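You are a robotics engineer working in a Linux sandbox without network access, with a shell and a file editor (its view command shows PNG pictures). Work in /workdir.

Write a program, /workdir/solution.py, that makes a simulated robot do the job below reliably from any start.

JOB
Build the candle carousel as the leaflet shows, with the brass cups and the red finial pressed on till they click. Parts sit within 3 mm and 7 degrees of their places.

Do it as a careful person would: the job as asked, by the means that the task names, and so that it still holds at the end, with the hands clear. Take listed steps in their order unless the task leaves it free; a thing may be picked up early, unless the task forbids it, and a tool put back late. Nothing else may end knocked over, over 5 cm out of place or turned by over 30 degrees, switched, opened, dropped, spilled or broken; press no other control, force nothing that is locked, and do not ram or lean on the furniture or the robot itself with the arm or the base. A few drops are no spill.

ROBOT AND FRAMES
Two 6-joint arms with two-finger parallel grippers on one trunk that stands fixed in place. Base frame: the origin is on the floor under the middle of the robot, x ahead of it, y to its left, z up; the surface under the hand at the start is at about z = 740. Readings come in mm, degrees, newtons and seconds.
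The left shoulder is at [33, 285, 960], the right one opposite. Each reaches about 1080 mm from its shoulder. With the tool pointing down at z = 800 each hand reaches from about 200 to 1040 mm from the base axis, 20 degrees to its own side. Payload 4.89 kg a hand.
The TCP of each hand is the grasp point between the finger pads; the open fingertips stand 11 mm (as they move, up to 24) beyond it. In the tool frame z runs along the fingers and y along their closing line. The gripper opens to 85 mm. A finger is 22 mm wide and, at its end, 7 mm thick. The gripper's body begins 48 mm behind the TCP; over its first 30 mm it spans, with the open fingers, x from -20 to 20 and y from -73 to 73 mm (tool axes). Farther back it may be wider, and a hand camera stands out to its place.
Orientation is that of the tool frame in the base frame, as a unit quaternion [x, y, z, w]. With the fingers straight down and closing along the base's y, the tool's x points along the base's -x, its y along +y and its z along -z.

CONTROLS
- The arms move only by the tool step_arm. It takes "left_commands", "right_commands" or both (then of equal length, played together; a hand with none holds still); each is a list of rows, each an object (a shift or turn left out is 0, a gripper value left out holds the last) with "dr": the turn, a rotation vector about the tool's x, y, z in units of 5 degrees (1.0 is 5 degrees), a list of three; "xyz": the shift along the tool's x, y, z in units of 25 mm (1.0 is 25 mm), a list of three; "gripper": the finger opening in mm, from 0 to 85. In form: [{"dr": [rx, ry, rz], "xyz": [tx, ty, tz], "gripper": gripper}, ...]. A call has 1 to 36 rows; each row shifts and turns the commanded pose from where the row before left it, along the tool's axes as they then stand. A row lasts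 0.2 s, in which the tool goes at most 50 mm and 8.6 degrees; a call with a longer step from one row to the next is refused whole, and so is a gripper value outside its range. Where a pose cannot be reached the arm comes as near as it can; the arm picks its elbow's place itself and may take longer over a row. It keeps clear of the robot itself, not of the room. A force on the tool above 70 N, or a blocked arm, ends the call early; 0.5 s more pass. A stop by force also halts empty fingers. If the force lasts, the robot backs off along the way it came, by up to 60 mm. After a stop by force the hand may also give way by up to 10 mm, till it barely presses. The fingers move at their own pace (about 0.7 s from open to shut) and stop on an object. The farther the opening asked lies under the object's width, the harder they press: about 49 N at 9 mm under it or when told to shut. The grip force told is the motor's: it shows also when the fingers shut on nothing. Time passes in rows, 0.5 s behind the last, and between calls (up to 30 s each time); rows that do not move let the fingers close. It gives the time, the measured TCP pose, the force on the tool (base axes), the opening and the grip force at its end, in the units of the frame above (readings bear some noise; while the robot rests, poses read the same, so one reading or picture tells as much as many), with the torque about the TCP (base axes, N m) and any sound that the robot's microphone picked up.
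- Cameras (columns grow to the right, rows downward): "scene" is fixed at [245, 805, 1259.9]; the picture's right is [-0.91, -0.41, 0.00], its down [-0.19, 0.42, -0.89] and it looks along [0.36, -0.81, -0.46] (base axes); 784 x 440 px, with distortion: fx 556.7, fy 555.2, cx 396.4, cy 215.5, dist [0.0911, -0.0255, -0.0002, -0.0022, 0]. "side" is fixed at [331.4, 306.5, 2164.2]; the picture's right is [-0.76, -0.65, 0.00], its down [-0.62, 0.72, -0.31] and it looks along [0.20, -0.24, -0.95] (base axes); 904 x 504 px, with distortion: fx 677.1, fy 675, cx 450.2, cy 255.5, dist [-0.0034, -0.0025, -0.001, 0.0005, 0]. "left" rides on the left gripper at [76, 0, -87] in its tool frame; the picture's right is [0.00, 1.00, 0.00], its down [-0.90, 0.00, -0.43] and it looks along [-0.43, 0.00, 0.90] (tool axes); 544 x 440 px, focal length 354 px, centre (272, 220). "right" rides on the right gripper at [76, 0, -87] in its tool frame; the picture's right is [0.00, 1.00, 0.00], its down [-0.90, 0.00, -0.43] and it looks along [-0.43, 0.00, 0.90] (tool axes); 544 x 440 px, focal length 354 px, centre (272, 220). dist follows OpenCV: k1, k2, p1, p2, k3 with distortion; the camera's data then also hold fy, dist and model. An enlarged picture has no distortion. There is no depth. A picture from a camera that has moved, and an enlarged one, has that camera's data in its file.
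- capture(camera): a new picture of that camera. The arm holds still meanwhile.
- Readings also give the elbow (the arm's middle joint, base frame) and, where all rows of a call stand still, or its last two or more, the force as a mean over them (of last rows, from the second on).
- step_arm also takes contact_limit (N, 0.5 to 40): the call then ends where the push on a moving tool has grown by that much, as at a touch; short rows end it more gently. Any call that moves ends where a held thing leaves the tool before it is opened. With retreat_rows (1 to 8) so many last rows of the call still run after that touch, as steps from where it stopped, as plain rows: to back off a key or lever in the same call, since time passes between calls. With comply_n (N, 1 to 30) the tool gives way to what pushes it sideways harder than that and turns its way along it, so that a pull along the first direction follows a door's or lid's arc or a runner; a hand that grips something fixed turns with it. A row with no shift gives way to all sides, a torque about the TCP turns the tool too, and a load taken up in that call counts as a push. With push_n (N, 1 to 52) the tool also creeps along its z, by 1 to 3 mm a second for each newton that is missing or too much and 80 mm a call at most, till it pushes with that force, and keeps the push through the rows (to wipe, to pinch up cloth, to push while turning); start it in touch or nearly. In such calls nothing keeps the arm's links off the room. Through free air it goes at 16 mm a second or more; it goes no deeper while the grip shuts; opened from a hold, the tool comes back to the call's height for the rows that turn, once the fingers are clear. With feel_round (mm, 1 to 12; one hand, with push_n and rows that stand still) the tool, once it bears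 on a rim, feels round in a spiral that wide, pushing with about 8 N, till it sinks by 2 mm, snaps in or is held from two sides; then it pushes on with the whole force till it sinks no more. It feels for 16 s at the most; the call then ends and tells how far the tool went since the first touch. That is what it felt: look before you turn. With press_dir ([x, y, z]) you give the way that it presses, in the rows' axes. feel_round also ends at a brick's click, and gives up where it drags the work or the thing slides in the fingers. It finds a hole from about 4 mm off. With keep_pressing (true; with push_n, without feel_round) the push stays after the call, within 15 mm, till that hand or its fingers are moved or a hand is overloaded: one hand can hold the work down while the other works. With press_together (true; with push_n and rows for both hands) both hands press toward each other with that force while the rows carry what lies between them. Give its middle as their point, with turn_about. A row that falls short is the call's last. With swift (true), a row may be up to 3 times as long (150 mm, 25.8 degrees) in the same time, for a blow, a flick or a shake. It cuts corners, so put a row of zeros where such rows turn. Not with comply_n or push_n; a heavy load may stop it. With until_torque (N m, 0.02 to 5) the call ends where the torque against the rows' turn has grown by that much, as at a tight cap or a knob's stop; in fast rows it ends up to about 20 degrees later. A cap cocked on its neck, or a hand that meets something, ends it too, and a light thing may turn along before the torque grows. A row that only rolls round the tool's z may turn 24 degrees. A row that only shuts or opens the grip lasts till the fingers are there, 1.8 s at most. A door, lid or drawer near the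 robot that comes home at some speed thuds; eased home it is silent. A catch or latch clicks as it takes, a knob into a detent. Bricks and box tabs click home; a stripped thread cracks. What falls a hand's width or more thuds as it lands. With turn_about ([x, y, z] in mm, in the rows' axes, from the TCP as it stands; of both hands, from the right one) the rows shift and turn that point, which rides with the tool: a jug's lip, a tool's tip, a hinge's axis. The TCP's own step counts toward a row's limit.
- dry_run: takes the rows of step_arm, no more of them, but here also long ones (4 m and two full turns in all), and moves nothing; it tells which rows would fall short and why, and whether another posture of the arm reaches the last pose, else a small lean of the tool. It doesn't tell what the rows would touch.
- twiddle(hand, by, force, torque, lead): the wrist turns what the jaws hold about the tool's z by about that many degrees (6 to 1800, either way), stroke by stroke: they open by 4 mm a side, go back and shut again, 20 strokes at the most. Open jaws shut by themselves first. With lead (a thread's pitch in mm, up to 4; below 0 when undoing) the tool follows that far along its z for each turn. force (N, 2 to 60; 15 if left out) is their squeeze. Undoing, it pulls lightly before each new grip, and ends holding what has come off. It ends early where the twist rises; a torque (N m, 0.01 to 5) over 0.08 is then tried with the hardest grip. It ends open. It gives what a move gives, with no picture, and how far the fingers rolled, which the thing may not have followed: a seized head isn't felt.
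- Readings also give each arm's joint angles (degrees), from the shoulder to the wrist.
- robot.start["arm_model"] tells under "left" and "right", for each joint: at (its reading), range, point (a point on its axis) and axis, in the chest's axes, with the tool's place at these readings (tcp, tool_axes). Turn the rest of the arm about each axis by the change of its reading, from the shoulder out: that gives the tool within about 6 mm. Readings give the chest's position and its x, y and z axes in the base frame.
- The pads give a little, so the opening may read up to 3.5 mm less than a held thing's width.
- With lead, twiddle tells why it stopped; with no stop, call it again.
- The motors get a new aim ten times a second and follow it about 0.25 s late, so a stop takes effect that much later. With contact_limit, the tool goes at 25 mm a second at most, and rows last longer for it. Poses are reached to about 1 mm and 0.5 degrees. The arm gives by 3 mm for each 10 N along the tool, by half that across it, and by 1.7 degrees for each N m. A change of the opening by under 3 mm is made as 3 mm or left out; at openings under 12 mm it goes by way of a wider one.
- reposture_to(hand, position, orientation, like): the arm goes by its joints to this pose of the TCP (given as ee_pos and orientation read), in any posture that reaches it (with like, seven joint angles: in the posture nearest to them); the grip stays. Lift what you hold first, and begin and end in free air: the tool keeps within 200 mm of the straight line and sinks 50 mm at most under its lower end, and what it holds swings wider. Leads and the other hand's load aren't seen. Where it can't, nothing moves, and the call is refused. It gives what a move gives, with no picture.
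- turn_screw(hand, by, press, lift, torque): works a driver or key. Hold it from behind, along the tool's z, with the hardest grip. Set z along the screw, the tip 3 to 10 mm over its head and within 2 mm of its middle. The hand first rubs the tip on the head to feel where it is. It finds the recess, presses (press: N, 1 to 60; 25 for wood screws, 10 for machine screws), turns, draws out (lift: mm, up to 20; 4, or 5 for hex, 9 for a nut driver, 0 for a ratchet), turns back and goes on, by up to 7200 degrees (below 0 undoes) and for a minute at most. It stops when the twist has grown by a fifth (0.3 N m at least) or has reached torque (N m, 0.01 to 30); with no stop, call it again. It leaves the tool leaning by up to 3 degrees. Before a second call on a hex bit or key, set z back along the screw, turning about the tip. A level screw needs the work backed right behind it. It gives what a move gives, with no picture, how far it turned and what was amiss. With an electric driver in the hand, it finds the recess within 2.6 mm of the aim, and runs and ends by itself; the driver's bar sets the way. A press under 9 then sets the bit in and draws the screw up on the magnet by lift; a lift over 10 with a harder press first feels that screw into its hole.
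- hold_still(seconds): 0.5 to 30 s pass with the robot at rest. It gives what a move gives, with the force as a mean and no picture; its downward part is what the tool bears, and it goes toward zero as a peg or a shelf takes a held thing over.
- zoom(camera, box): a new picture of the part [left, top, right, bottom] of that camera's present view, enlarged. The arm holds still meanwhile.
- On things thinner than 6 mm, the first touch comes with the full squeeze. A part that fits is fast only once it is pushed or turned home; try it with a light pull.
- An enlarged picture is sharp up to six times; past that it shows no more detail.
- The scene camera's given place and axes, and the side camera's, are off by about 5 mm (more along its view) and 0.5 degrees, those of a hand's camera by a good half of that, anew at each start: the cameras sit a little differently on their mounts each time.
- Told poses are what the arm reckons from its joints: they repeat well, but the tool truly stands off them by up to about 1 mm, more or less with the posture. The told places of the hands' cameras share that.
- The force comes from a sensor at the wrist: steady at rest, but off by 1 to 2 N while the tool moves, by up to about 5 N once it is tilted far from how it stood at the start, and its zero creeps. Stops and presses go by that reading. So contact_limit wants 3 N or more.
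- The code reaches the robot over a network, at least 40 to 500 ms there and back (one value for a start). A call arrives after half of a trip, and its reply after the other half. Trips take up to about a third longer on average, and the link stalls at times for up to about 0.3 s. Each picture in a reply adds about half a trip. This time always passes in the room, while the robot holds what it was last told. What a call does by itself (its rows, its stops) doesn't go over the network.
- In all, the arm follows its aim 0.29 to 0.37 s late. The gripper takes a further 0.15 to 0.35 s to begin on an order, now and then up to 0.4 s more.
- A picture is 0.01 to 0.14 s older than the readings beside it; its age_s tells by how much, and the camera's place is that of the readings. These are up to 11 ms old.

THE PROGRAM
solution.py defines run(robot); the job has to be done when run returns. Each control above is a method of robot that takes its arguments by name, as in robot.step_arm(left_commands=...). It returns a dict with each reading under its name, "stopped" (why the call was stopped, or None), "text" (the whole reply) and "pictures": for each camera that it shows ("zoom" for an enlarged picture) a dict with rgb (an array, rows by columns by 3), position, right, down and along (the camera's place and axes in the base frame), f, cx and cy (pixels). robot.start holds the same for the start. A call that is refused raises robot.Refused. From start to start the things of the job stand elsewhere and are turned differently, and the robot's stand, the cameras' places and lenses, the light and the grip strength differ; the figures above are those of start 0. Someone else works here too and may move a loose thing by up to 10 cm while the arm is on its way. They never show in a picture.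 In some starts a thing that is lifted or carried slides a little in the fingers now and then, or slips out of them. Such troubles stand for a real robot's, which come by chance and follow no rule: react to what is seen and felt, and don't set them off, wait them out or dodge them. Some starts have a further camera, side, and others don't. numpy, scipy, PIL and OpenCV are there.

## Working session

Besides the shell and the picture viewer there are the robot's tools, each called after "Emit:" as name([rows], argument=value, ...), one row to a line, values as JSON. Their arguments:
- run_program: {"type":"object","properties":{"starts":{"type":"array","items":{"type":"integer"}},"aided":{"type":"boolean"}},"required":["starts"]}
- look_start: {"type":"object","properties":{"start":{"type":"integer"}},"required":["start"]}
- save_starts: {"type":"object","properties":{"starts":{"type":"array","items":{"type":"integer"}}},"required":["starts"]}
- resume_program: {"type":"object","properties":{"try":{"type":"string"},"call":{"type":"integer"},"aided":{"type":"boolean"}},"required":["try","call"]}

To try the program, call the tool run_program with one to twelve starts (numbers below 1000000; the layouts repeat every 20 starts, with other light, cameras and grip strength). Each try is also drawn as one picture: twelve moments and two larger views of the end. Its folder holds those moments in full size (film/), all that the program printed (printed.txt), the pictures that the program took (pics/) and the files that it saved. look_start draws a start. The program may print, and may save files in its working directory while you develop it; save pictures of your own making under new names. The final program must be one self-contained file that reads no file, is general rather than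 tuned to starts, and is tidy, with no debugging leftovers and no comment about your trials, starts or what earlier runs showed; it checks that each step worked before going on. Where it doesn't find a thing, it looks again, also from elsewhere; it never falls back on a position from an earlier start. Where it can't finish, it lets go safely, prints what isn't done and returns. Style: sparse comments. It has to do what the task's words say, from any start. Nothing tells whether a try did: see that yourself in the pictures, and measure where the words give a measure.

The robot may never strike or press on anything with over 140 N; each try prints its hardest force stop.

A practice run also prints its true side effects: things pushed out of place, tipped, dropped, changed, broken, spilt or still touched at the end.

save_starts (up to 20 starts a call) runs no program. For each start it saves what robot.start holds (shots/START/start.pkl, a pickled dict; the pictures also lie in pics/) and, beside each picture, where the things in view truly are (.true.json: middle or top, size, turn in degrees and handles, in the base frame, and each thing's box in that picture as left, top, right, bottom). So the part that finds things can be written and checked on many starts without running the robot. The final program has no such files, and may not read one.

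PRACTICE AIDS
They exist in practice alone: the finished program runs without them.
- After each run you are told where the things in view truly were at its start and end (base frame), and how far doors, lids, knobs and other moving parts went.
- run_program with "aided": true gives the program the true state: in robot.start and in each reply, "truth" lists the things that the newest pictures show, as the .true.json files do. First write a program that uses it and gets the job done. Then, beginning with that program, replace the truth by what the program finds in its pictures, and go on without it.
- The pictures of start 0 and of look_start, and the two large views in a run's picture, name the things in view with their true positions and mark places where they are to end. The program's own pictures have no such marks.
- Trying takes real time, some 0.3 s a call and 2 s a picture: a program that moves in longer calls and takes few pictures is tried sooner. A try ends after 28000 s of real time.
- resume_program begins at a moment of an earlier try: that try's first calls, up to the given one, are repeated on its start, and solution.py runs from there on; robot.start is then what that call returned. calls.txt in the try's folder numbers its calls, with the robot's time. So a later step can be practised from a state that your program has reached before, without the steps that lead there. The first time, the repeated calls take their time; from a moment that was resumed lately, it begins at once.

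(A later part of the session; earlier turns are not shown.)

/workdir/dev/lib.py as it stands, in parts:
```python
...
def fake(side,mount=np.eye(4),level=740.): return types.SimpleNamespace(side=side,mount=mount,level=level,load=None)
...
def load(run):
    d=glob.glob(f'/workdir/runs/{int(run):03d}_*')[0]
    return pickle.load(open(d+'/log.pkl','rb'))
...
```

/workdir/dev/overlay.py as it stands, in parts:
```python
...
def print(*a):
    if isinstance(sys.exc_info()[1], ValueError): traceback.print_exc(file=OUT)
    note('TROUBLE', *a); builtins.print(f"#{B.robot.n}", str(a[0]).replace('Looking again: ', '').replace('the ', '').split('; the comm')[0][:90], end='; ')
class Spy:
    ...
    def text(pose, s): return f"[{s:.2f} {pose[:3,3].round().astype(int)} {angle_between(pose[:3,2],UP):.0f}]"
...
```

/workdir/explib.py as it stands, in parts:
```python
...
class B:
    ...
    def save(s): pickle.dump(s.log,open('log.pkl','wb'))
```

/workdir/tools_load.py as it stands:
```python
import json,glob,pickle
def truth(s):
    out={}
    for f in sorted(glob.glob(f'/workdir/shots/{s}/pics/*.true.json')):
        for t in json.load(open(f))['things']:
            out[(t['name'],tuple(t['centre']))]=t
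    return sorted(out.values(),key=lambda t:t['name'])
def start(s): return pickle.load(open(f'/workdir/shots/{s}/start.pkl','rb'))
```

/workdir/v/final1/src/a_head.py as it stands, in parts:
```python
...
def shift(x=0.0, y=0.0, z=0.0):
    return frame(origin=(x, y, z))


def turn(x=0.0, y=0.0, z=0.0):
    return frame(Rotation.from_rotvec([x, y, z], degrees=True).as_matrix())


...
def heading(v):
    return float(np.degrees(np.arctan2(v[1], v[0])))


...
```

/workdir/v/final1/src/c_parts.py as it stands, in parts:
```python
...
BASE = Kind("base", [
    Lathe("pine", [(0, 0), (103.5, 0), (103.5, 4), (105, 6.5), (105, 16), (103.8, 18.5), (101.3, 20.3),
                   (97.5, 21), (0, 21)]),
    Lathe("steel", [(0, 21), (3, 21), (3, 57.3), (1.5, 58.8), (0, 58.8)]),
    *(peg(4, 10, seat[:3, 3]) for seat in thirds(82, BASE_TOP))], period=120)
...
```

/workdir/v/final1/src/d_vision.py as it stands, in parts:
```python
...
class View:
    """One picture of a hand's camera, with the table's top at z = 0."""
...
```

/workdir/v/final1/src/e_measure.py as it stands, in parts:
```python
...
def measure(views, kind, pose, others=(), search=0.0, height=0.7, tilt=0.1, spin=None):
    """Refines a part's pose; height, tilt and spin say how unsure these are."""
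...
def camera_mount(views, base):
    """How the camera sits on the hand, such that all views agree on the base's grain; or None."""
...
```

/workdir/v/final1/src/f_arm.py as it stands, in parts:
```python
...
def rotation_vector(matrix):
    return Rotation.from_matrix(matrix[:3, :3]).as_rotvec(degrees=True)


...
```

View /workdir/runs/024_start3146/film.png

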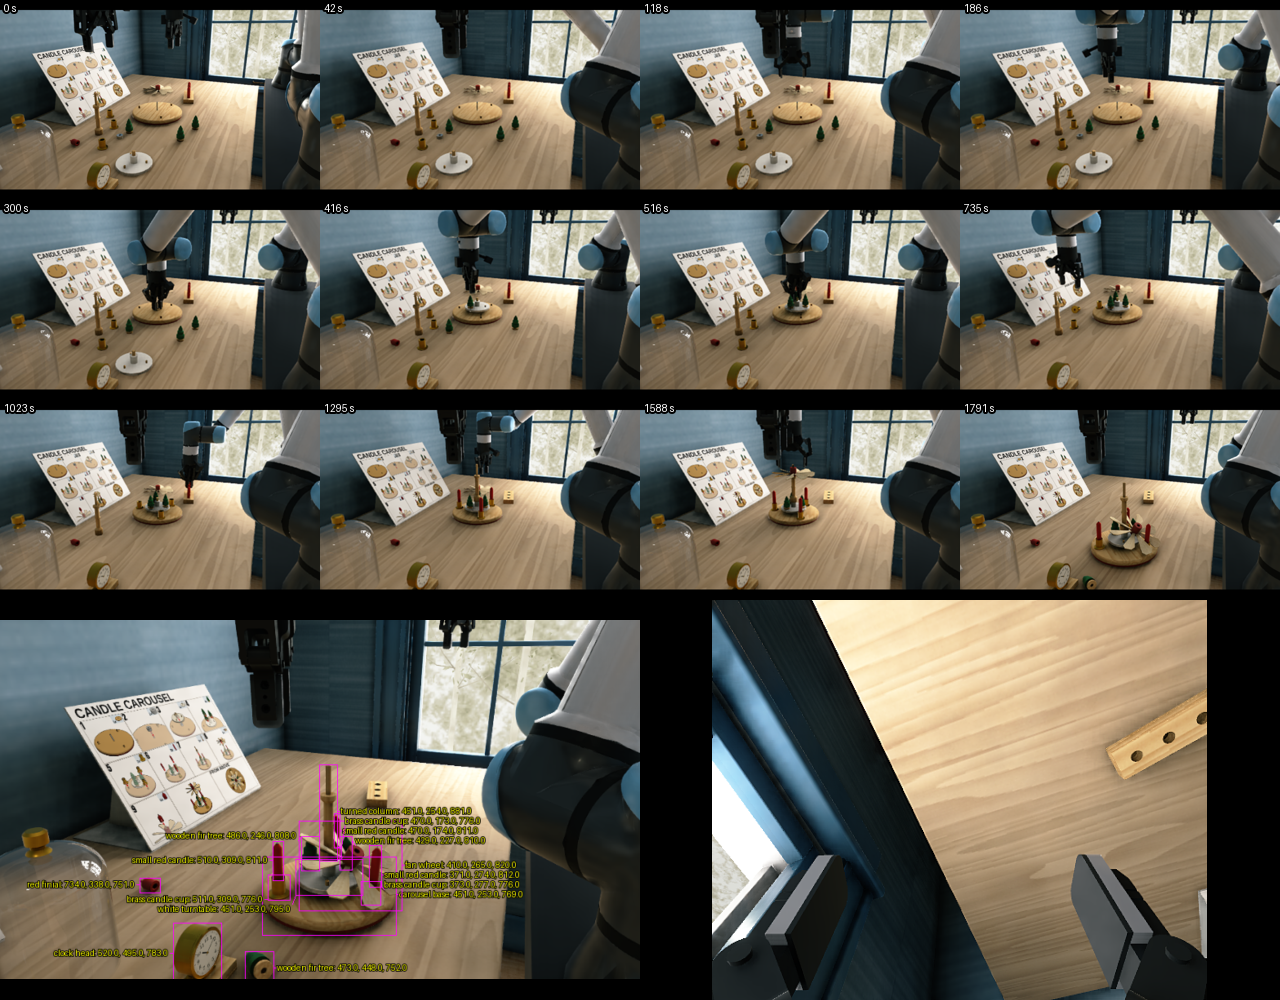

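```bash
cd /workdir; cat mosaic.py | head -30; cat dev/lib.py; cat dev/overlay.py; P=runs/024_start3146/pics; python3 - <<'E'
from PIL import Image, ImageDraw
P='/workdir/runs/024_start3146/pics/'
import glob
def mos(ids,out):
    ims=[Image.open(glob.glob(P+f'{i:03d}_*.png')[0]).convert('RGB') for i in ids]
    W,H=544,440
    M=Image.new('RGB',(W*3,H*((len(ims)+2)//3)))
    for k,im in enumerate(ims):
        im=im.resize((W,H)); ImageDraw.Draw(im).text((4,4),str(ids[k]),fill=(255,255,0)); M.paste(im,(k%3*W,k//3*H))
    M.save(out)
mos([466,473,499,501,503,506],'/workdir/v/m1.png')
mos([523,525,527,529,531,535,555,557,559],'/workdir/v/m2.png')
E
```

```text
import pickle, sys, numpy as np, cv2
from PIL import Image
def mosaic(ims,cols,out,scale=1.0,names=None):
    ims=[cv2.resize(np.ascontiguousarray(i),None,fx=scale,fy=scale,interpolation=cv2.INTER_AREA) for i in ims]
    H=max(i.shape[0] for i in ims);W=max(i.shape[1] for i in ims)
    rows=(len(ims)+cols-1)//cols
    M=np.zeros((H*rows,W*cols,3),np.uint8)
    for k,i in enumerate(ims):
        i=i.copy()
        if names: cv2.putText(i,str(names[k]),(3,14),0,0.45,(0,255,255),1)
        M[k//cols*H:k//cols*H+i.shape[0],k%cols*W:k%cols*W+i.shape[1]]=i
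    Image.fromarray(M).save(out)
import pickle,sys,glob,types,time
sys.path.insert(0,'/workdir')
from mosaic import mosaic
exec(compile(''.join(open(f).read() for f in sorted(glob.glob('/workdir/src/[a-y]_*.py'))),'/workdir/v/all.py','exec'))
open('/workdir/v/all.py','w').write(''.join(open(f).read() for f in sorted(glob.glob('/workdir/src/[a-y]_*.py'))))
np.set_printoptions(suppress=True,precision=2,linewidth=170)
def fake(side,mount=np.eye(4),level=740.): return types.SimpleNamespace(side=side,mount=mount,level=level,load=None)
def draw(v,bodies,others=(),gamma=0.75):
    im=(255*(v.rgb/255.)**gamma).astype(np.uint8)
    for solids,pose in bodies:
        p,uv,n,rim=v.trace(solids,pose,others)
        for a,r in zip(uv,rim): cv2.circle(im,tuple(np.round(a*16).astype(int)),10,(0,255,255) if r else (255,0,255),-1,cv2.LINE_AA,4)
    return im
from tools_load import truth,start
NAMES={'carousel base':BASE,'steel bearing':BEARING,'white turntable':TURNTABLE,'wooden fir tree':TREE,'brass candle cup':CUP,'small red candle':CANDLE,'turned column':COLUMN,'fan wheel':FAN,'red finial':FINIAL,'candle block':BLOCK,'clear dome':DOME,'clock head':CLOCK,'carousel leaflet':LEAFLET}
def true_pose(t):
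    k=NAMES[t['name']]; c=np.array(t['centre'])-[0,0,740]
    if k is LEAFLET: return shift(c[0]-96.5,c[1],0)
    if k is CLOCK: return shift(c[0],c[1],0)
    if k is FINIAL and t['tilt']>45: return shift(*c)@turn(z=t['yaw']+180)@turn(y=t['tilt'])@shift(z=-17.5)
    return shift(c[0],c[1],t['foot_top_z'][0]-740)@turn(z=t['yaw']+{BASE:90,TURNTABLE:30}.get(k,0))
def load(run):
    d=glob.glob(f'/workdir/runs/{int(run):03d}_*')[0]
    return pickle.load(open(d+'/log.pkl','rb'))
def view_of(d,mount=None,level=None):
    return View(d['picture'],fake(d['side'],d['mount'] if mount is None else mount,d['level'] if level is None else level),d['gap'])
KINDS={k.name:k for k in (BASE,BEARING,TURNTABLE,TREE,CUP,CANDLE,COLUMN,FAN,FINIAL,BLOCK,LEAFLET,DOME,CLOCK)}
def loadp(name): return pickle.load(open(f'/workdir/runs/{name}/log.pkl','rb'))
def bodies_of(d,skip=None): return [(KINDS[n].solids,p) for n,p,_ in d['things']]


# ================================================================ development overlay
import sys, pickle, time, traceback, builtins
np.set_printoptions(suppress=True, precision=2, linewidth=200)
NAMES={'carousel base':BASE,'steel bearing':BEARING,'white turntable':TURNTABLE,'wooden fir tree':TREE,'brass candle cup':CUP,'small red candle':CANDLE,'turned column':COLUMN,'fan wheel':FAN,'red finial':FINIAL,'candle block':BLOCK,'clear dome':DOME,'clock head':CLOCK,'carousel leaflet':LEAFLET}
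LOG={'views':[],'notes':[],'truth':[]}
OUT=open('log.txt','w'); LAST={}
def say(*a): builtins.print(*a,file=OUT,flush=True)
def note(*a): say(f"#{B.robot.n}", *a)
def print(*a):
    if isinstance(sys.exc_info()[1], ValueError): traceback.print_exc(file=OUT)
    note('TROUBLE', *a); builtins.print(f"#{B.robot.n}", str(a[0]).replace('Looking again: ', '').replace('the ', '').split('; the comm')[0][:90], end='; ')
class Spy:
    def __init__(self, robot):
        self.robot, self.start, self.Refused, self.n, self.truth = robot, robot.start, robot.Refused, 0, list(robot.start.get('truth', []))
        LOG['truth'].append((0, self.truth))
    def __getattr__(self, name):
        def call(**kw):
            self.n += 1
            r = getattr(self.robot, name)(**kw)
            if r.get('truth'): self.truth = r['truth']; LOG['truth'].append((self.n, r['truth']))
            if name == 'step_arm':
                side = 'left' if 'left_commands' in kw else 'right'
                opts = {k: v for k, v in kw.items() if 'commands' not in k}
                extra = {k: v for k, v in r.items() if k not in ('text', 'pictures', 'truth', 'stopped', 'time_s') and not k.startswith(('left', 'right', 'chest', 'stopped'))}
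                say(f"  #{self.n} t={r['time_s']} {side[0]} {len(kw[side + '_commands'])}r", opts or '', r[side + '_ee_pos'], 'F', r.get(side + '_mean force', r[side + '_force']), 'g', r[side + '_finger_gap'], r[side + '_finger_force'], (r['stopped'] or '').replace('the force on the tool changed by as much as was asked','TOUCH').split('; the commanded pose now')[0], extra or '')
            elif r.get('heard'): say(f"  #{self.n} heard", r['heard'])
            return r
        return call
def wrap_method(cls, name):
    def deco(f):
        old = getattr(cls, name) if cls else globals()[name]
        new = lambda *a, **k: f(old, *a, **k)
        setattr(cls, name, new) if cls else globals().__setitem__(name, new)
    return deco
@wrap_method(Arm, 'look')
def _(old, self, *a, **k):
    v = old(self, *a, **k)
    LOG['views'].append(dict(n=self.robot.n, side=self.side, gap=v.gap, picture=v.picture, mount=self.mount, level=self.level,
        things=[(t.kind.name, t.pose, bool(t.host)) for t in B.things], load=self.load and (self.load.kind.name, self.held)))
    if not a: LOG['views'][-1]['tag'] = 'survey'
    LAST['view'] = v
    return v
def nearest_truth(kind, pose):
    ts = [t for t in B.robot.truth if NAMES.get(t['name']) is kind]
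    if not ts: return ''
    c = carry(pose, UP * {CANDLE: 35}.get(kind, kind.height / 2))
    t = min(ts, key=lambda t: np.linalg.norm(np.array(t['centre']) - [0, 0, 740] - c))
    return f"| true-est {(np.array(t['centre']) - [0, 0, 740] - c).round(1)} tilt {t['tilt']}"
@wrap_method(None, 'fit_body')
def _(old, *a, **k):
    LAST['fit'] = fit = old(*a, **k); LAST.setdefault('fits', []).append(fit); return fit
@wrap_method(Builder, 'inspect')
def _(old, self, arm, thing, *a, **k):
    try: return old(self, arm, thing, *a, **k)
    finally:
        fit = LAST['fit']
        note(f"inspect {thing.kind.name} at {thing.pose[:3,3].round(1)} x={fit.x.round(1)} s={fit.support:.2f} n={fit.count}", nearest_truth(thing.kind, thing.pose))
@wrap_method(Builder, 'check_hold')
def _(old, self, arm):
    LAST['fits'] = []; slid = None
    try: slid = old(self, arm); return slid
    finally:
        fit = max(LAST['fits'], key=lambda f: f.support)
        note(f"hold {arm.load.kind.name}{' SLID' * bool(slid)} x={fit.x.round(1)} s={fit.support:.2f}/{len(LAST['fits'])} held={arm.held[:3,3].round(1)} {angle_between(-arm.held[:3,2], UP):.0f}", nearest_truth(arm.load.kind, LAST['view'].tool @ arm.held))
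@wrap_method(Builder, 'calibrate')
def _(old, self, arm):
    r = old(self, arm)
    note(f"calibrated {arm.side} level={arm.level:.2f} mount={arm.mount[:3,3]} {rotation_vector(arm.mount)} s={LAST['fit'].support:.2f}"); return r
@wrap_method(Builder, 'insert')
def _(old, self, arm, host, seat):
    LAST['seat'] = host, seat
    try: return old(self, arm, host, seat)
    finally: LAST['seat'] = None
@wrap_method(Arm, 'press')
def _(old, self, force):
    def off(): return (self.tool - LAST['seat'][0].pose @ LAST['seat'][1] @ inverse(self.held))[:3, 3].round(1) if LAST.get('seat') else ''
    before = off(); old(self, force)
    note(f"press {force} off {before} -> {off()}", 'snapped' * self.snapped)
@wrap_method(Builder, 'take')
def _(old, self, g, **k):
    note(f"take {g.thing.kind.name} {g.arm.side} tilt={g.thing.tilt:.0f} pitch={angle_between(-g.local[:3,2], UP):.0f} lean={np.linalg.norm(lean_and_yaw(g.tool)[0]):.0f} twist={g.arm.twist(g.tool):.0f} width={g.width:.0f} gap={g.gap}")
    fitted = g.thing.host; g.arm.fuse = None; arm = old(self, g, **k)
    if DROP and RNG.random() < DROP and not fitted and self.setbacks < 2 and g.thing.kind.name[:4] not in SPARE: arm.fuse = int(RNG.integers(10, 44))
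    return arm
SPARE = globals().get('SPARE', '')
@wrap_method(Builder, 'study')
def _(old, self, thing, known):
    m, t = thing.middle, thing.tilt; r = old(self, thing, known); n = sum(d['n'] > self.robot.n - 7 for d in LOG['views'])
    note(f"study {thing.kind.name} {m.round()} {t:.0f} -> {r} {thing.middle.round()} {thing.tilt:.0f} s={[round(f.support, 2) for f in LAST['fits'][-3:]]}", nearest_truth(thing.kind, thing.pose))
    LOG.setdefault('studies', []).append(dict(n=self.robot.n, kind=thing.kind.name, middle=m, tilt=t, pose=thing.pose, ok=r, known=[(o.kind.name, o.pose) for o in known]))
    return r
@wrap_method(None, 'sits')
def _(old, kind, pose, seat):
    r = old(kind, pose, seat)
    if not r: note(f"  sits? {kind.name} off {(inverse(seat) @ pose)[:3,3].round(1)} {rotation_vector(inverse(seat) @ pose).round(1)} s={LAST['fit'].support:.2f}")
    return r
@wrap_method(Builder, 'review')
def _(old, self):
    LAST['fits'] = []; r = old(self)
    note('review', [t.kind.name for t in r], 'twist', *[f"{wrap(heading(t.local[:3,0]) - 60, 120):.1f}" for t in self.fitted(TURNTABLE)], ' '.join(f"{f.support * 100:.0f}" for f in LAST['fits'])); return r
@wrap_method(Builder, 'set_down')
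def _(old, self, arm):
    note('set_down'); return old(self, arm)
@wrap_method(Builder, 'set_aside')
def _(old, self, thing, *a):
    note('set_aside', thing.kind.name, thing.middle.round(), len(a and a[0])); return old(self, thing, *a)
@wrap_method(None, 'examine')
def _(old, views, kind, pose, others):
    pose, support = old(views, kind, pose, others); LAST['seen'].append((pose, support)); return pose, support
@wrap_method(None, 'find')
def _(old, views, kind, count, known, least):
    LAST['seen'] = []; found = old(views, kind, count, known, least)
    def text(pose, s): return f"[{s:.2f} {pose[:3,3].round().astype(int)} {angle_between(pose[:3,2],UP):.0f}]"
    mine = [(p, s) for p, s in LAST['seen'] if any(p is t.local for t in found)]
    rest = sorted([(p, s) for p, s in LAST['seen'] if not any(p is t.local for t in found)], key=lambda m: -m[1])[:1]
    note(f"find {kind.name} {len(found)}/{count}", *[text(*m) for m in mine], 'next', *[text(*m) for m in rest])
    return found
@wrap_method(Builder, 'orient')
def _(old, self, views, *discs):
  for disc in discs:
    before = disc.pose; old(self, views, disc); d = wrap(heading(disc.pose[:3,0]) - heading(before[:3,0]))
    if abs(d) > 1.5 or disc.pose is before: note('orient', disc.kind.name, f"{d:.1f} s={LAST['fit'].support:.2f}")
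@wrap_method(Builder, 'align')
def _(old, self, disc, twist):
    note('align', f"{twist:.1f}"); old(self, disc, twist)
@wrap_method(Arm, 'follow')
def _(old, self, poses, gap=None, **options):
    if self.load and getattr(self, 'fuse', None) is not None and not options:
        if self.fuse + 2 < len(poses) or len(poses) > 14:
            k, self.fuse = min(self.fuse, len(poses) - 4, 32), None
            rows = self.rows(poses[:k + 3]); rows[max(k - 1, 0)]['gripper'] = self.width + 8
            self.send(rows[:36]); self.aim = poses[:k + 3][:36][-1] if not self.reply['stopped'] else self.tool
            self.grip(self.width - SQUEEZE)
            raise Trouble(f"TESTDROP {self.load.kind.name} from {(poses[k] @ self.held)[:3,3].round()}")
        self.fuse = max(self.fuse - len(poses), 0) if self.fuse > len(poses) - 3 and len(poses) < 12 else None
    return old(self, poses, gap, **options)
@wrap_method(Builder, 'survey')
def _(old, self):
    n = len(LOG['truth']); old(self)
    ts = {(t['name'], tuple(np.round(np.array(t['centre']) / 6))): t for _, tt in LOG['truth'][n:] for t in tt}
    odd = [f"{t['name']} {np.array(t['centre']) - [0, 0, 740]} tilt {t['tilt']} yaw {t['yaw']}" for t in ts.values() if NAMES.get(t['name']) in STEPS and t['tilt'] > 3 and not (t['tilt'] == 88 and 'finial' in t['name'])]
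    if odd: note('fallen:', *odd)
def verdict(robot):
    ts = {}
    for camera in ('scene', 'left', 'right', 'side'):
        with suppress(Exception):
            for t in robot.capture(camera=camera).get('truth', []): ts[t['name'], tuple(t['centre'])] = t
    ts = list(ts.values()); LOG['end'] = ts
    base = [t for t in ts if t['name'] == 'carousel base']
    if not base: return
    origin = shift(*base[0]['centre'][:2]) @ turn(z=base[0]['yaw'] + 90); worst = []
    def seats(kind): return [origin] if kind is BASE else [h @ s for h in seats(kind.host) for s in kind.seats]
    for t in ts:
        kind = NAMES.get(t['name'])
        if kind in STEPS:
            p = np.array([*t['centre'][:2], t['foot_top_z'][0] - 740])
            s = min(seats(kind), key=lambda s: np.linalg.norm(s[:3, 3] - p))
            yaw = wrap(t['yaw'] + {TURNTABLE: 30}.get(kind, 0) - heading(s[:3, 0]), kind.period) if kind.period else 0
            note('end', kind.name, (p - s[:3, 3]).round(1), 'tilt', t['tilt'], f'yaw {yaw:.0f}')
            worst.append((np.linalg.norm(p - s[:3, 3]), t['tilt'], abs(yaw)))
    builtins.print('VERDICT', len(worst), np.max(worst, 0).round(1))
def run(robot):
    global B, RNG
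    RNG = np.random.default_rng(int(robot.start['pictures']['left']['rgb'].sum()))
    t0 = time.process_time()
    B = Builder(Spy(robot))
    try:
        B.build()
        B.finish()
    except Exception: traceback.print_exc(file=OUT); builtins.print(traceback.format_exc()[-160:])
    if AIDED: verdict(robot)
    say('cpu', round(time.process_time() - t0), 'pictures', len(LOG['views'])); OUT.close()
    pickle.dump(LOG, open('log.pkl', 'wb'))
    pickle.dump(dict(views=[d for d in LOG['views'] if d.get('tag')][:24], cal={a.side: (a.mount, a.level) for a in B.arms}), open('surveys.pkl', 'wb'))
```

View /workdir/v/m1.png

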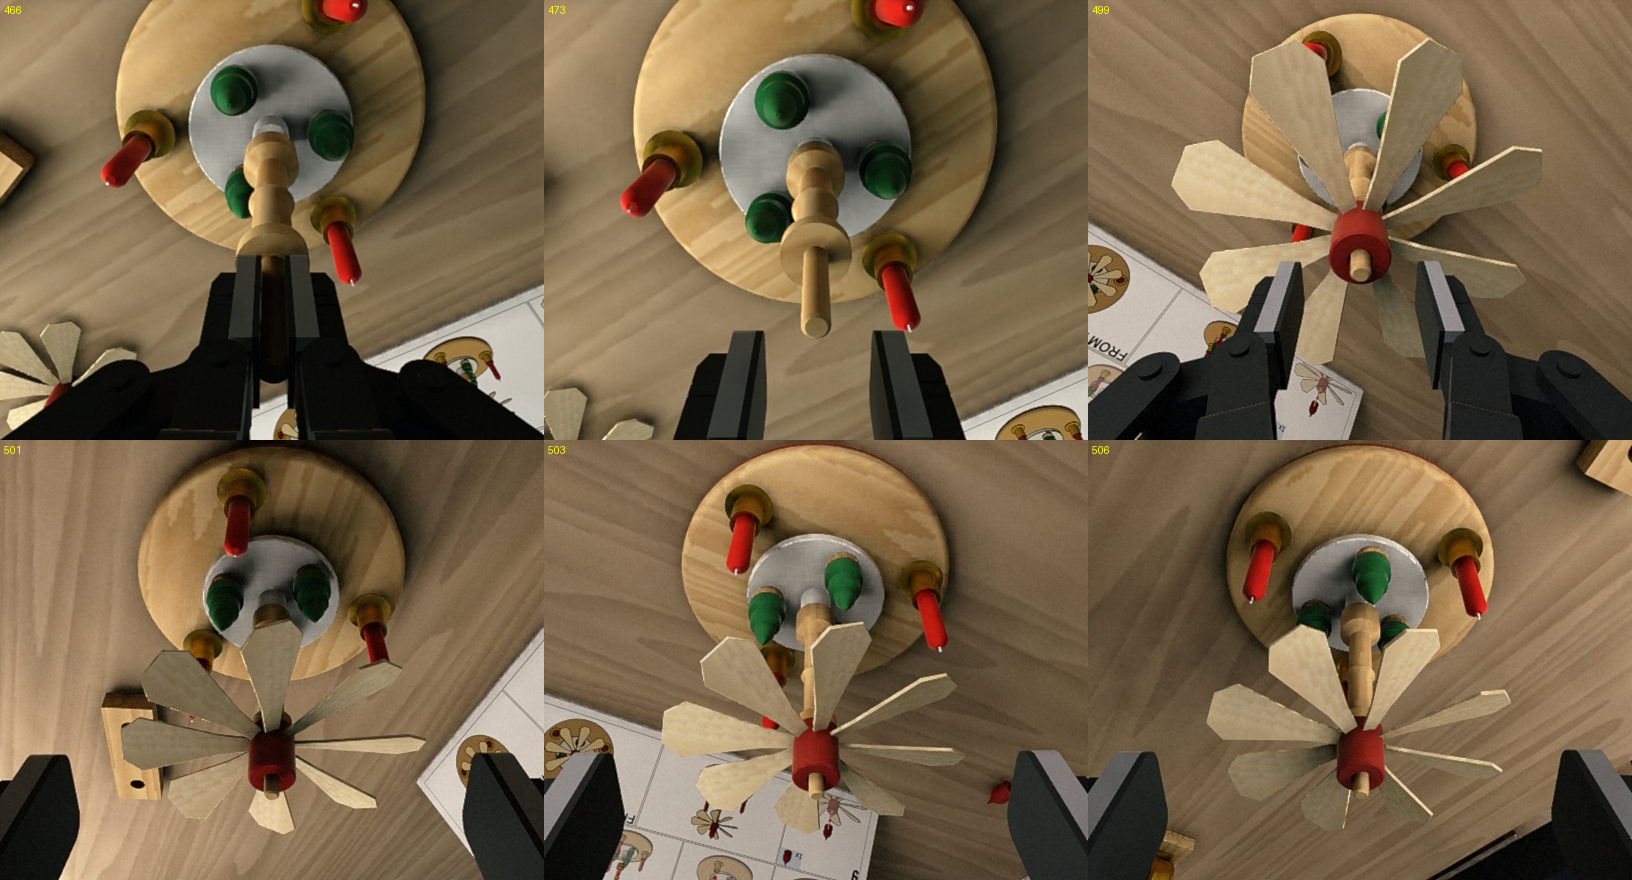

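View /workdir/v/m2.png

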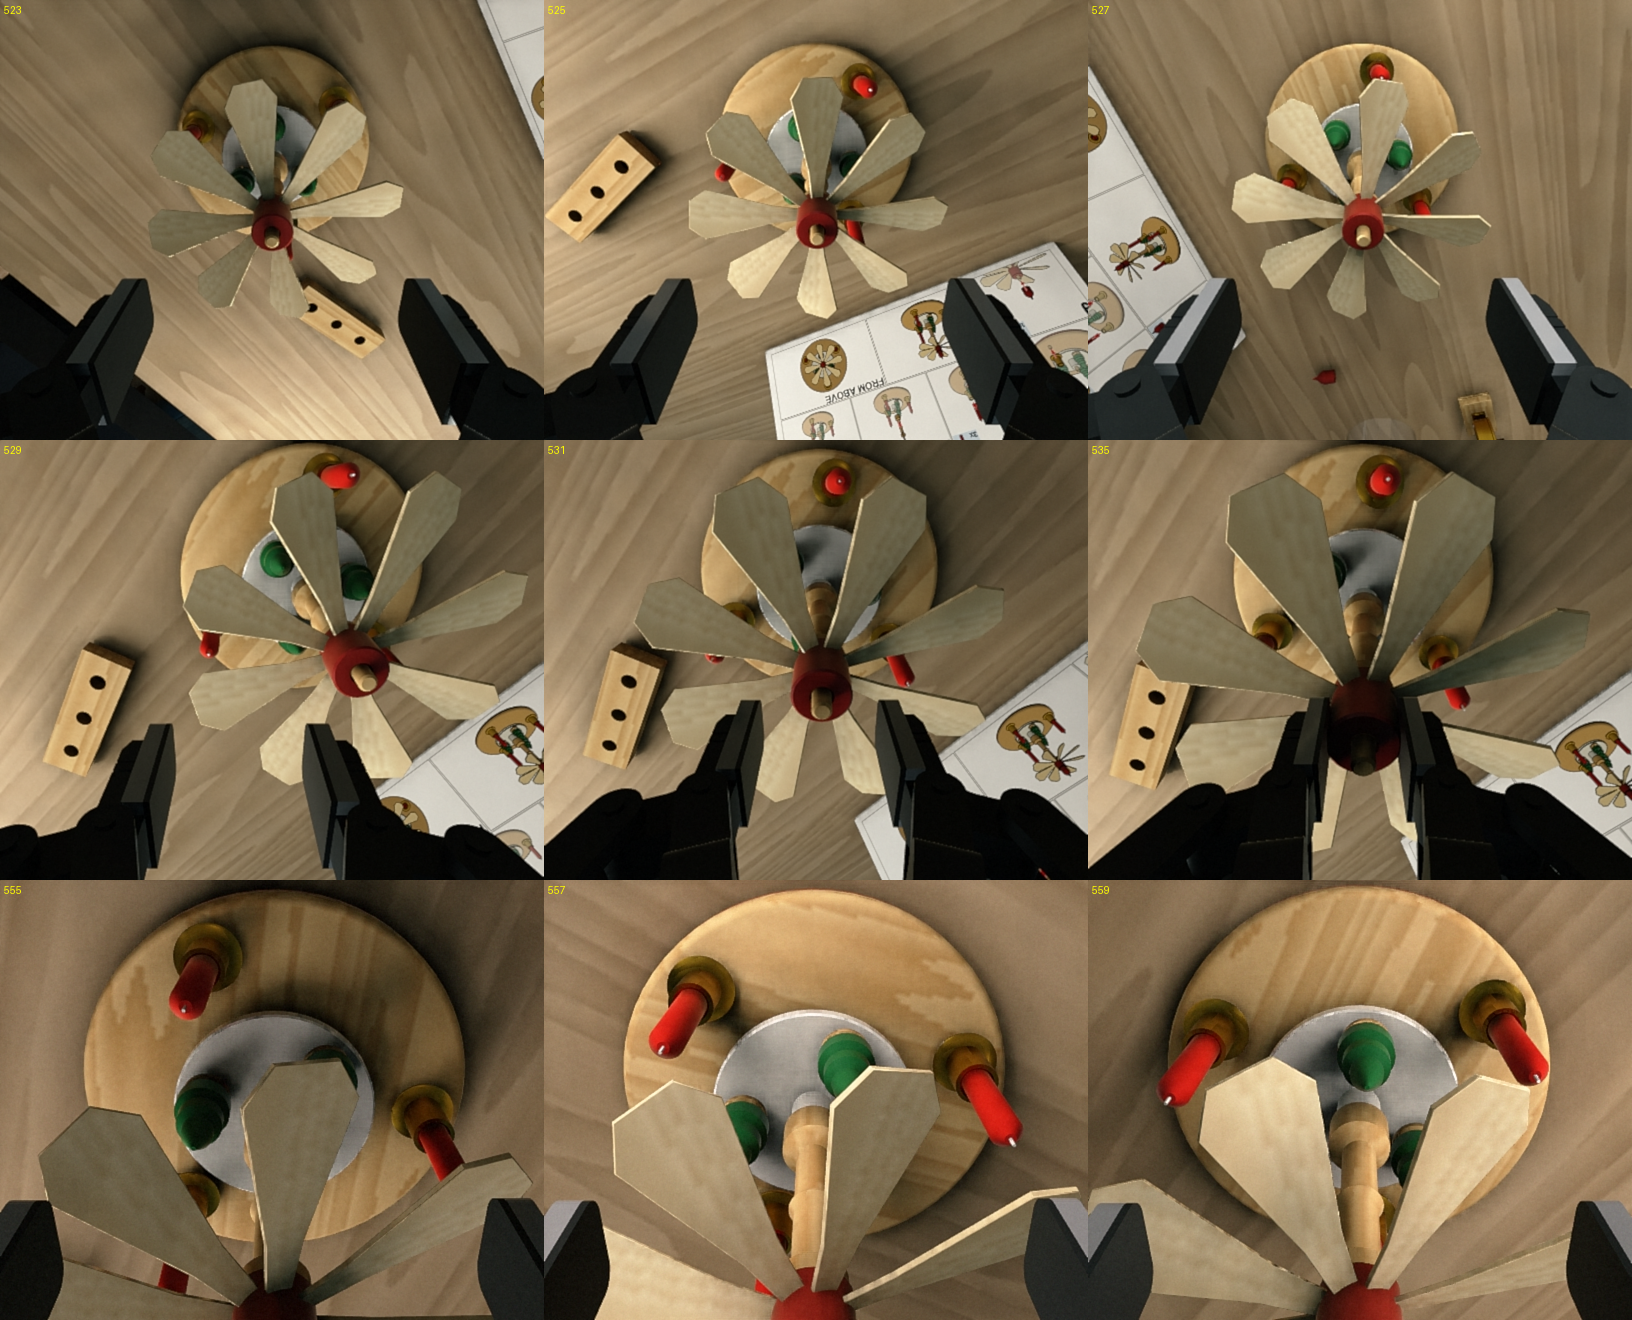

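```bash
cd /workdir; P=runs/024_start3146/pics; cat $P/501_zoom.json; echo; python3 - <<'E'
import json,glob,numpy as np
np.set_printoptions(suppress=True,precision=1)
fs=sorted(glob.glob('/workdir/runs/024_start3146/pics/*.json'))
for f in fs[:34]+fs[-40:]:
    d=json.load(open(f)); print(f.split('/')[-1], np.array(d['position']), np.round(d['along'],2), round(d['f']))
E
```

```text
{"position": [499.7, 240.5, 1131.7], "right": [0.9466, 0.3224, -0.0028], "down": [0.2465, -0.7179, 0.651], "along": [0.2079, -0.6169, -0.7591], "f": 551.2, "cx": 271.5, "cy": 219.5, "age_s": 0.055}
000_left.json [ 519.6  342.2 1153.8] [ 0.4 -0.  -0.9] 354
000_right.json [ 472.5 -114.4 1107.9] [ 0.4 -0.  -0.9] 354
000_scene.json [ 207.7  887.1 1151.9] [ 0.4 -0.9 -0.3] 590
000_side.json [ 269.4   87.2 1834.9] [ 0.3 -0.1 -0.9] 677
008_left.json [ 470.3  130.1 1216.1] [ 0.2 -0.  -1. ] 354
011_left.json [ 692.7  134.1 1216.2] [ 0.2 -0.  -1. ] 354
013_left.json [ 702.9  419.9 1217.4] [ 0.2 -0.  -1. ] 354
016_left.json [ 472.7  420.1 1216.8] [ 0.2 -0.  -1. ] 354
020_right.json [ 472.6 -201.2 1218.2] [ 0.2  0.  -1. ] 354
023_right.json [ 701.8 -199.7 1217. ] [ 0.2 -0.  -1. ] 354
026_zoom.json [ 462.4  -46.8 1029.4] [ 0.4  0.2 -0.9] 502
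036_zoom.json [ 425.3  -67.3 1123.7] [ 0.4  0.2 -0.9] 748
038_zoom.json [478.3 -39.4 997.2] [ 0.4  0.2 -0.9] 487
041_zoom.json [569.2 125.9 997.7] [ 0.  -0.4 -0.9] 487
045_zoom.json [667.  -52.8 997.2] [-0.3  0.3 -0.9] 487
048_zoom.json [ 363.7 -101.7  986.3] [ 0.7  0.3 -0.7] 618
050_zoom.json [ 558.9    4.8 1092.4] [ 0.1  0.  -1. ] 618
054_zoom.json [ 460.3   70.5 1030.7] [ 0.4 -0.2 -0.9] 503
064_zoom.json [ 421.    91.3 1121.3] [ 0.4 -0.2 -0.9] 749
066_zoom.json [474.8  65.  994.9] [ 0.4 -0.2 -0.9] 487
069_zoom.json [662.7  85.9 994.2] [-0.3 -0.3 -0.9] 486
073_zoom.json [573.2 -95.7 994.5] [ 0.   0.4 -0.9] 487
076_zoom.json [357.7 122.9 983.9] [ 0.7 -0.3 -0.7] 618
078_zoom.json [ 557.5   25.2 1089.3] [ 0.1 -0.  -1. ] 617
081_zoom.json [522.6 239.4 916.4] [ 0.3  0.3 -0.9] 1224
083_zoom.json [558.8 197.2 878.1] [ 0.3  0.3 -0.9] 992
087_zoom.json [558.7 197.3 853.7] [ 0.3  0.3 -0.9] 848
091_zoom.json [545.   33.4 979.6] [ 0.4 -0.2 -0.9] 355
092_zoom.json [545.   33.4 979.6] [ 0.4 -0.2 -0.9] 846
094_zoom.json [509.7  54.1 918.9] [ 0.4 -0.2 -0.9] 846
113_zoom.json [509.8  54.2 899.3] [ 0.4 -0.2 -0.9] 1002
115_zoom.json [436.7 293.3 949.8] [ 0.4  0.1 -0.9] 595
118_zoom.json [424.  346.2 909.2] [ 0.4  0.1 -0.9] 488
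122_zoom.json [424.2 346.2 864.1] [ 0.4  0.1 -0.9] 368
466_zoom.json [ 509.9   54.3 1052.8] [ 0.4 -0.2 -0.9] 437
473_zoom.json [ 509.9   54.6 1084.1] [ 0.4 -0.2 -0.9] 563
477_zoom.json [ 612.5 -323.7  939.7] [ 0.4 -0.1 -0.9] 398
479_zoom.json [ 627.2 -270.3  901.2] [ 0.4 -0.1 -0.9] 354
483_zoom.json [ 627.  -270.4  869.4] [ 0.4 -0.1 -0.9] 354
487_zoom.json [ 559.2    0.7 1148.2] [ 0.3  0.3 -0.9] 601
488_zoom.json [ 559.2    0.8 1148.2] [ 0.3  0.3 -0.9] 646
489_zoom.json [ 559.2    0.8 1148.2] [ 0.3  0.3 -0.9] 354
491_zoom.json [ 520.1  -36.7 1095.8] [ 0.3  0.3 -0.9] 354
499_zoom.json [ 519.9  -36.6 1074.7] [ 0.3  0.3 -0.9] 354
501_zoom.json [ 499.7  240.5 1131.7] [ 0.2 -0.6 -0.8] 551
503_zoom.json [ 366.  -100.5 1131.4] [ 0.6  0.3 -0.8] 552
506_zoom.json [ 726.3 -172.7 1132.4] [-0.4  0.5 -0.8] 553
509_right.json [ 320.9 -220.1 1217.4] [ 0.2  0.  -1. ] 354
511_right.json [ 551.3 -219.6 1218. ] [ 0.2 -0.  -1. ] 354
514_left.json [ 322.5  110.9 1217.6] [ 0.2 -0.  -1. ] 354
516_left.json [ 552.9  110.7 1216.4] [ 0.2 -0.  -1. ] 354
518_left.json [ 552.7  400.2 1216.2] [ 0.2 -0.  -1. ] 354
520_left.json [ 322.6  400.5 1216.3] [ 0.2 -0.  -1. ] 354
523_zoom.json [ 635.1   93.6 1137.2] [-0.2 -0.3 -0.9] 354
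525_zoom.json [ 487.6   57.6 1137.5] [ 0.4 -0.2 -0.9] 354
527_zoom.json [ 548.1  -81.3 1137.2] [ 0.1  0.4 -0.9] 354
529_zoom.json [ 483.5   35.5 1111.7] [ 0.3 -0.3 -0.9] 402
531_zoom.json [ 524.    72.1 1072.1] [ 0.3 -0.3 -0.9] 354
535_zoom.json [ 524.2   72.  1041.4] [ 0.3 -0.3 -0.9] 354
541_left.json [ 501.5   70.7 1216. ] [ 0.2 -0.  -1. ] 354
543_left.json [ 677.5   97.1 1215.8] [ 0.2 -0.  -1. ] 354
545_left.json [ 730.9  359.7 1216.6] [ 0.2  0.  -1. ] 354
547_left.json [ 501.7  359.4 1216.2] [ 0.2  0.  -1. ] 354
550_right.json [ 501.2 -259.3 1217.7] [ 0.2 -0.  -1. ] 354
552_right.json [ 731.1 -259.8 1218.5] [ 0.2 -0.  -1. ] 354
555_zoom.json [ 539.9  158.1 1060.6] [ 0.1 -0.4 -0.9] 597
557_zoom.json [ 464.8  -38.6 1060.2] [ 0.4  0.2 -0.9] 596
559_zoom.json [ 671.7  -78.8 1059.8] [-0.3  0.3 -0.9] 595
562_zoom.json [ 552.8  120.7 1141. ] [ 0.1 -0.4 -0.9] 354
564_zoom.json [ 497.8  -20.9 1140.2] [ 0.4  0.2 -0.9] 354
566_zoom.json [ 646.6  -48.8 1140.7] [-0.3  0.3 -0.9] 354
570_zoom.json [ 502.1  -15.4 1111.8] [ 0.4 -0.1 -0.9] 402
572_zoom.json [ 508.6   39.1 1073. ] [ 0.4 -0.1 -0.9] 354
576_zoom.json [ 509.    38.3 1042.1] [ 0.4 -0.1 -0.9] 354
```

```bash
cd /workdir; cat > dev/pics.py <<'E'
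exec(open('/workdir/dev/lib.py').read())
import json
from PIL import Image
def pic(run,i):
    f=glob.glob(f'/workdir/runs/{run}/pics/{i:03d}_*.json')[0]
    d=json.load(open(f)); d={k:(np.array(v) if isinstance(v,list) else v) for k,v in d.items()}
    d['rgb']=np.array(Image.open(f[:-4]+'png').convert('RGB')); return d
E
cat > dev/t_3146.py <<'E'
exec(open('/workdir/dev/pics.py').read())
R='024_start3146'
print(pic(R,501)['cx'], pic(R,501)['rgb'].shape, json.load(open(glob.glob(f'/workdir/runs/{R}/pics/008*.json')[0])))
base0=shift(576,15,0)@turn(z=3)
arms={}
for side,ids in (('right',[36,38,41,45,48,50]),('left',[64,66,69,73,76,78])):
    best=None
    for level in (739,740,741):
        arm=fake(side,level=level)
        views=[View(pic(R,i),arm,85) for i in ids]
        m=camera_mount(views,base0)
        pose,fit=measure(views,BASE,base0,search=8,height=0.01)
        print(side,level,m[:3,3],rotation_vector(m),pose[:3,3],heading(pose[:3,0]),fit.support)
    arm=fake(side); views=[View(pic(R,i),arm,85) for i in ids]; arm.mount=camera_mount(views,base0); arms[side]=arm
pickle.dump(arms,open('/workdir/v/arms3146.pkl','wb'))
E
python3 dev/t_3146.py
```

```text
271.5 (440, 544, 3) {'position': [470.3, 130.1, 1216.1], 'right': [0.0012, 1.0, -0.0008], 'down': [0.9837, -0.001, 0.1798], 'along': [0.1798, -0.001, -0.9837], 'f': 353.8, 'cx': 272.0, 'cy': 220.0, 'age_s': 0.047}
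right 739 [-0.01 -1.84  3.38] [ 0.06 -0.01 -0.14] [576.01  13.5   -0.  ] 3.5361382766929816 0.8189019093799572
right 740 [ 0.03 -1.42  2.61] [ 0.06 -0.02  0.05] [576.02  13.53  -0.  ] 3.342708732601596 0.8564947154847548
right 741 [ 0.08 -1.    1.91] [ 0.06 -0.03  0.22] [576.06  13.6   -0.  ] 3.1939530065693855 0.8719452400401708
left 739 [-1.87 -0.58  0.41] [-0.01  0.04 -0.22] [574.87  14.25   0.  ] 3.467397131642362 0.8598189868234952
left 740 [-1.85 -0.23 -0.26] [-0.03  0.03 -0.04] [574.99  14.31   0.  ] 3.2979785976001703 0.8780322927195603
left 741 [-1.87  0.16 -1.09] [-0.04  0.04 -0.15] [575.    14.28   0.  ] 3.409007539877206 0.8751734421478363
```

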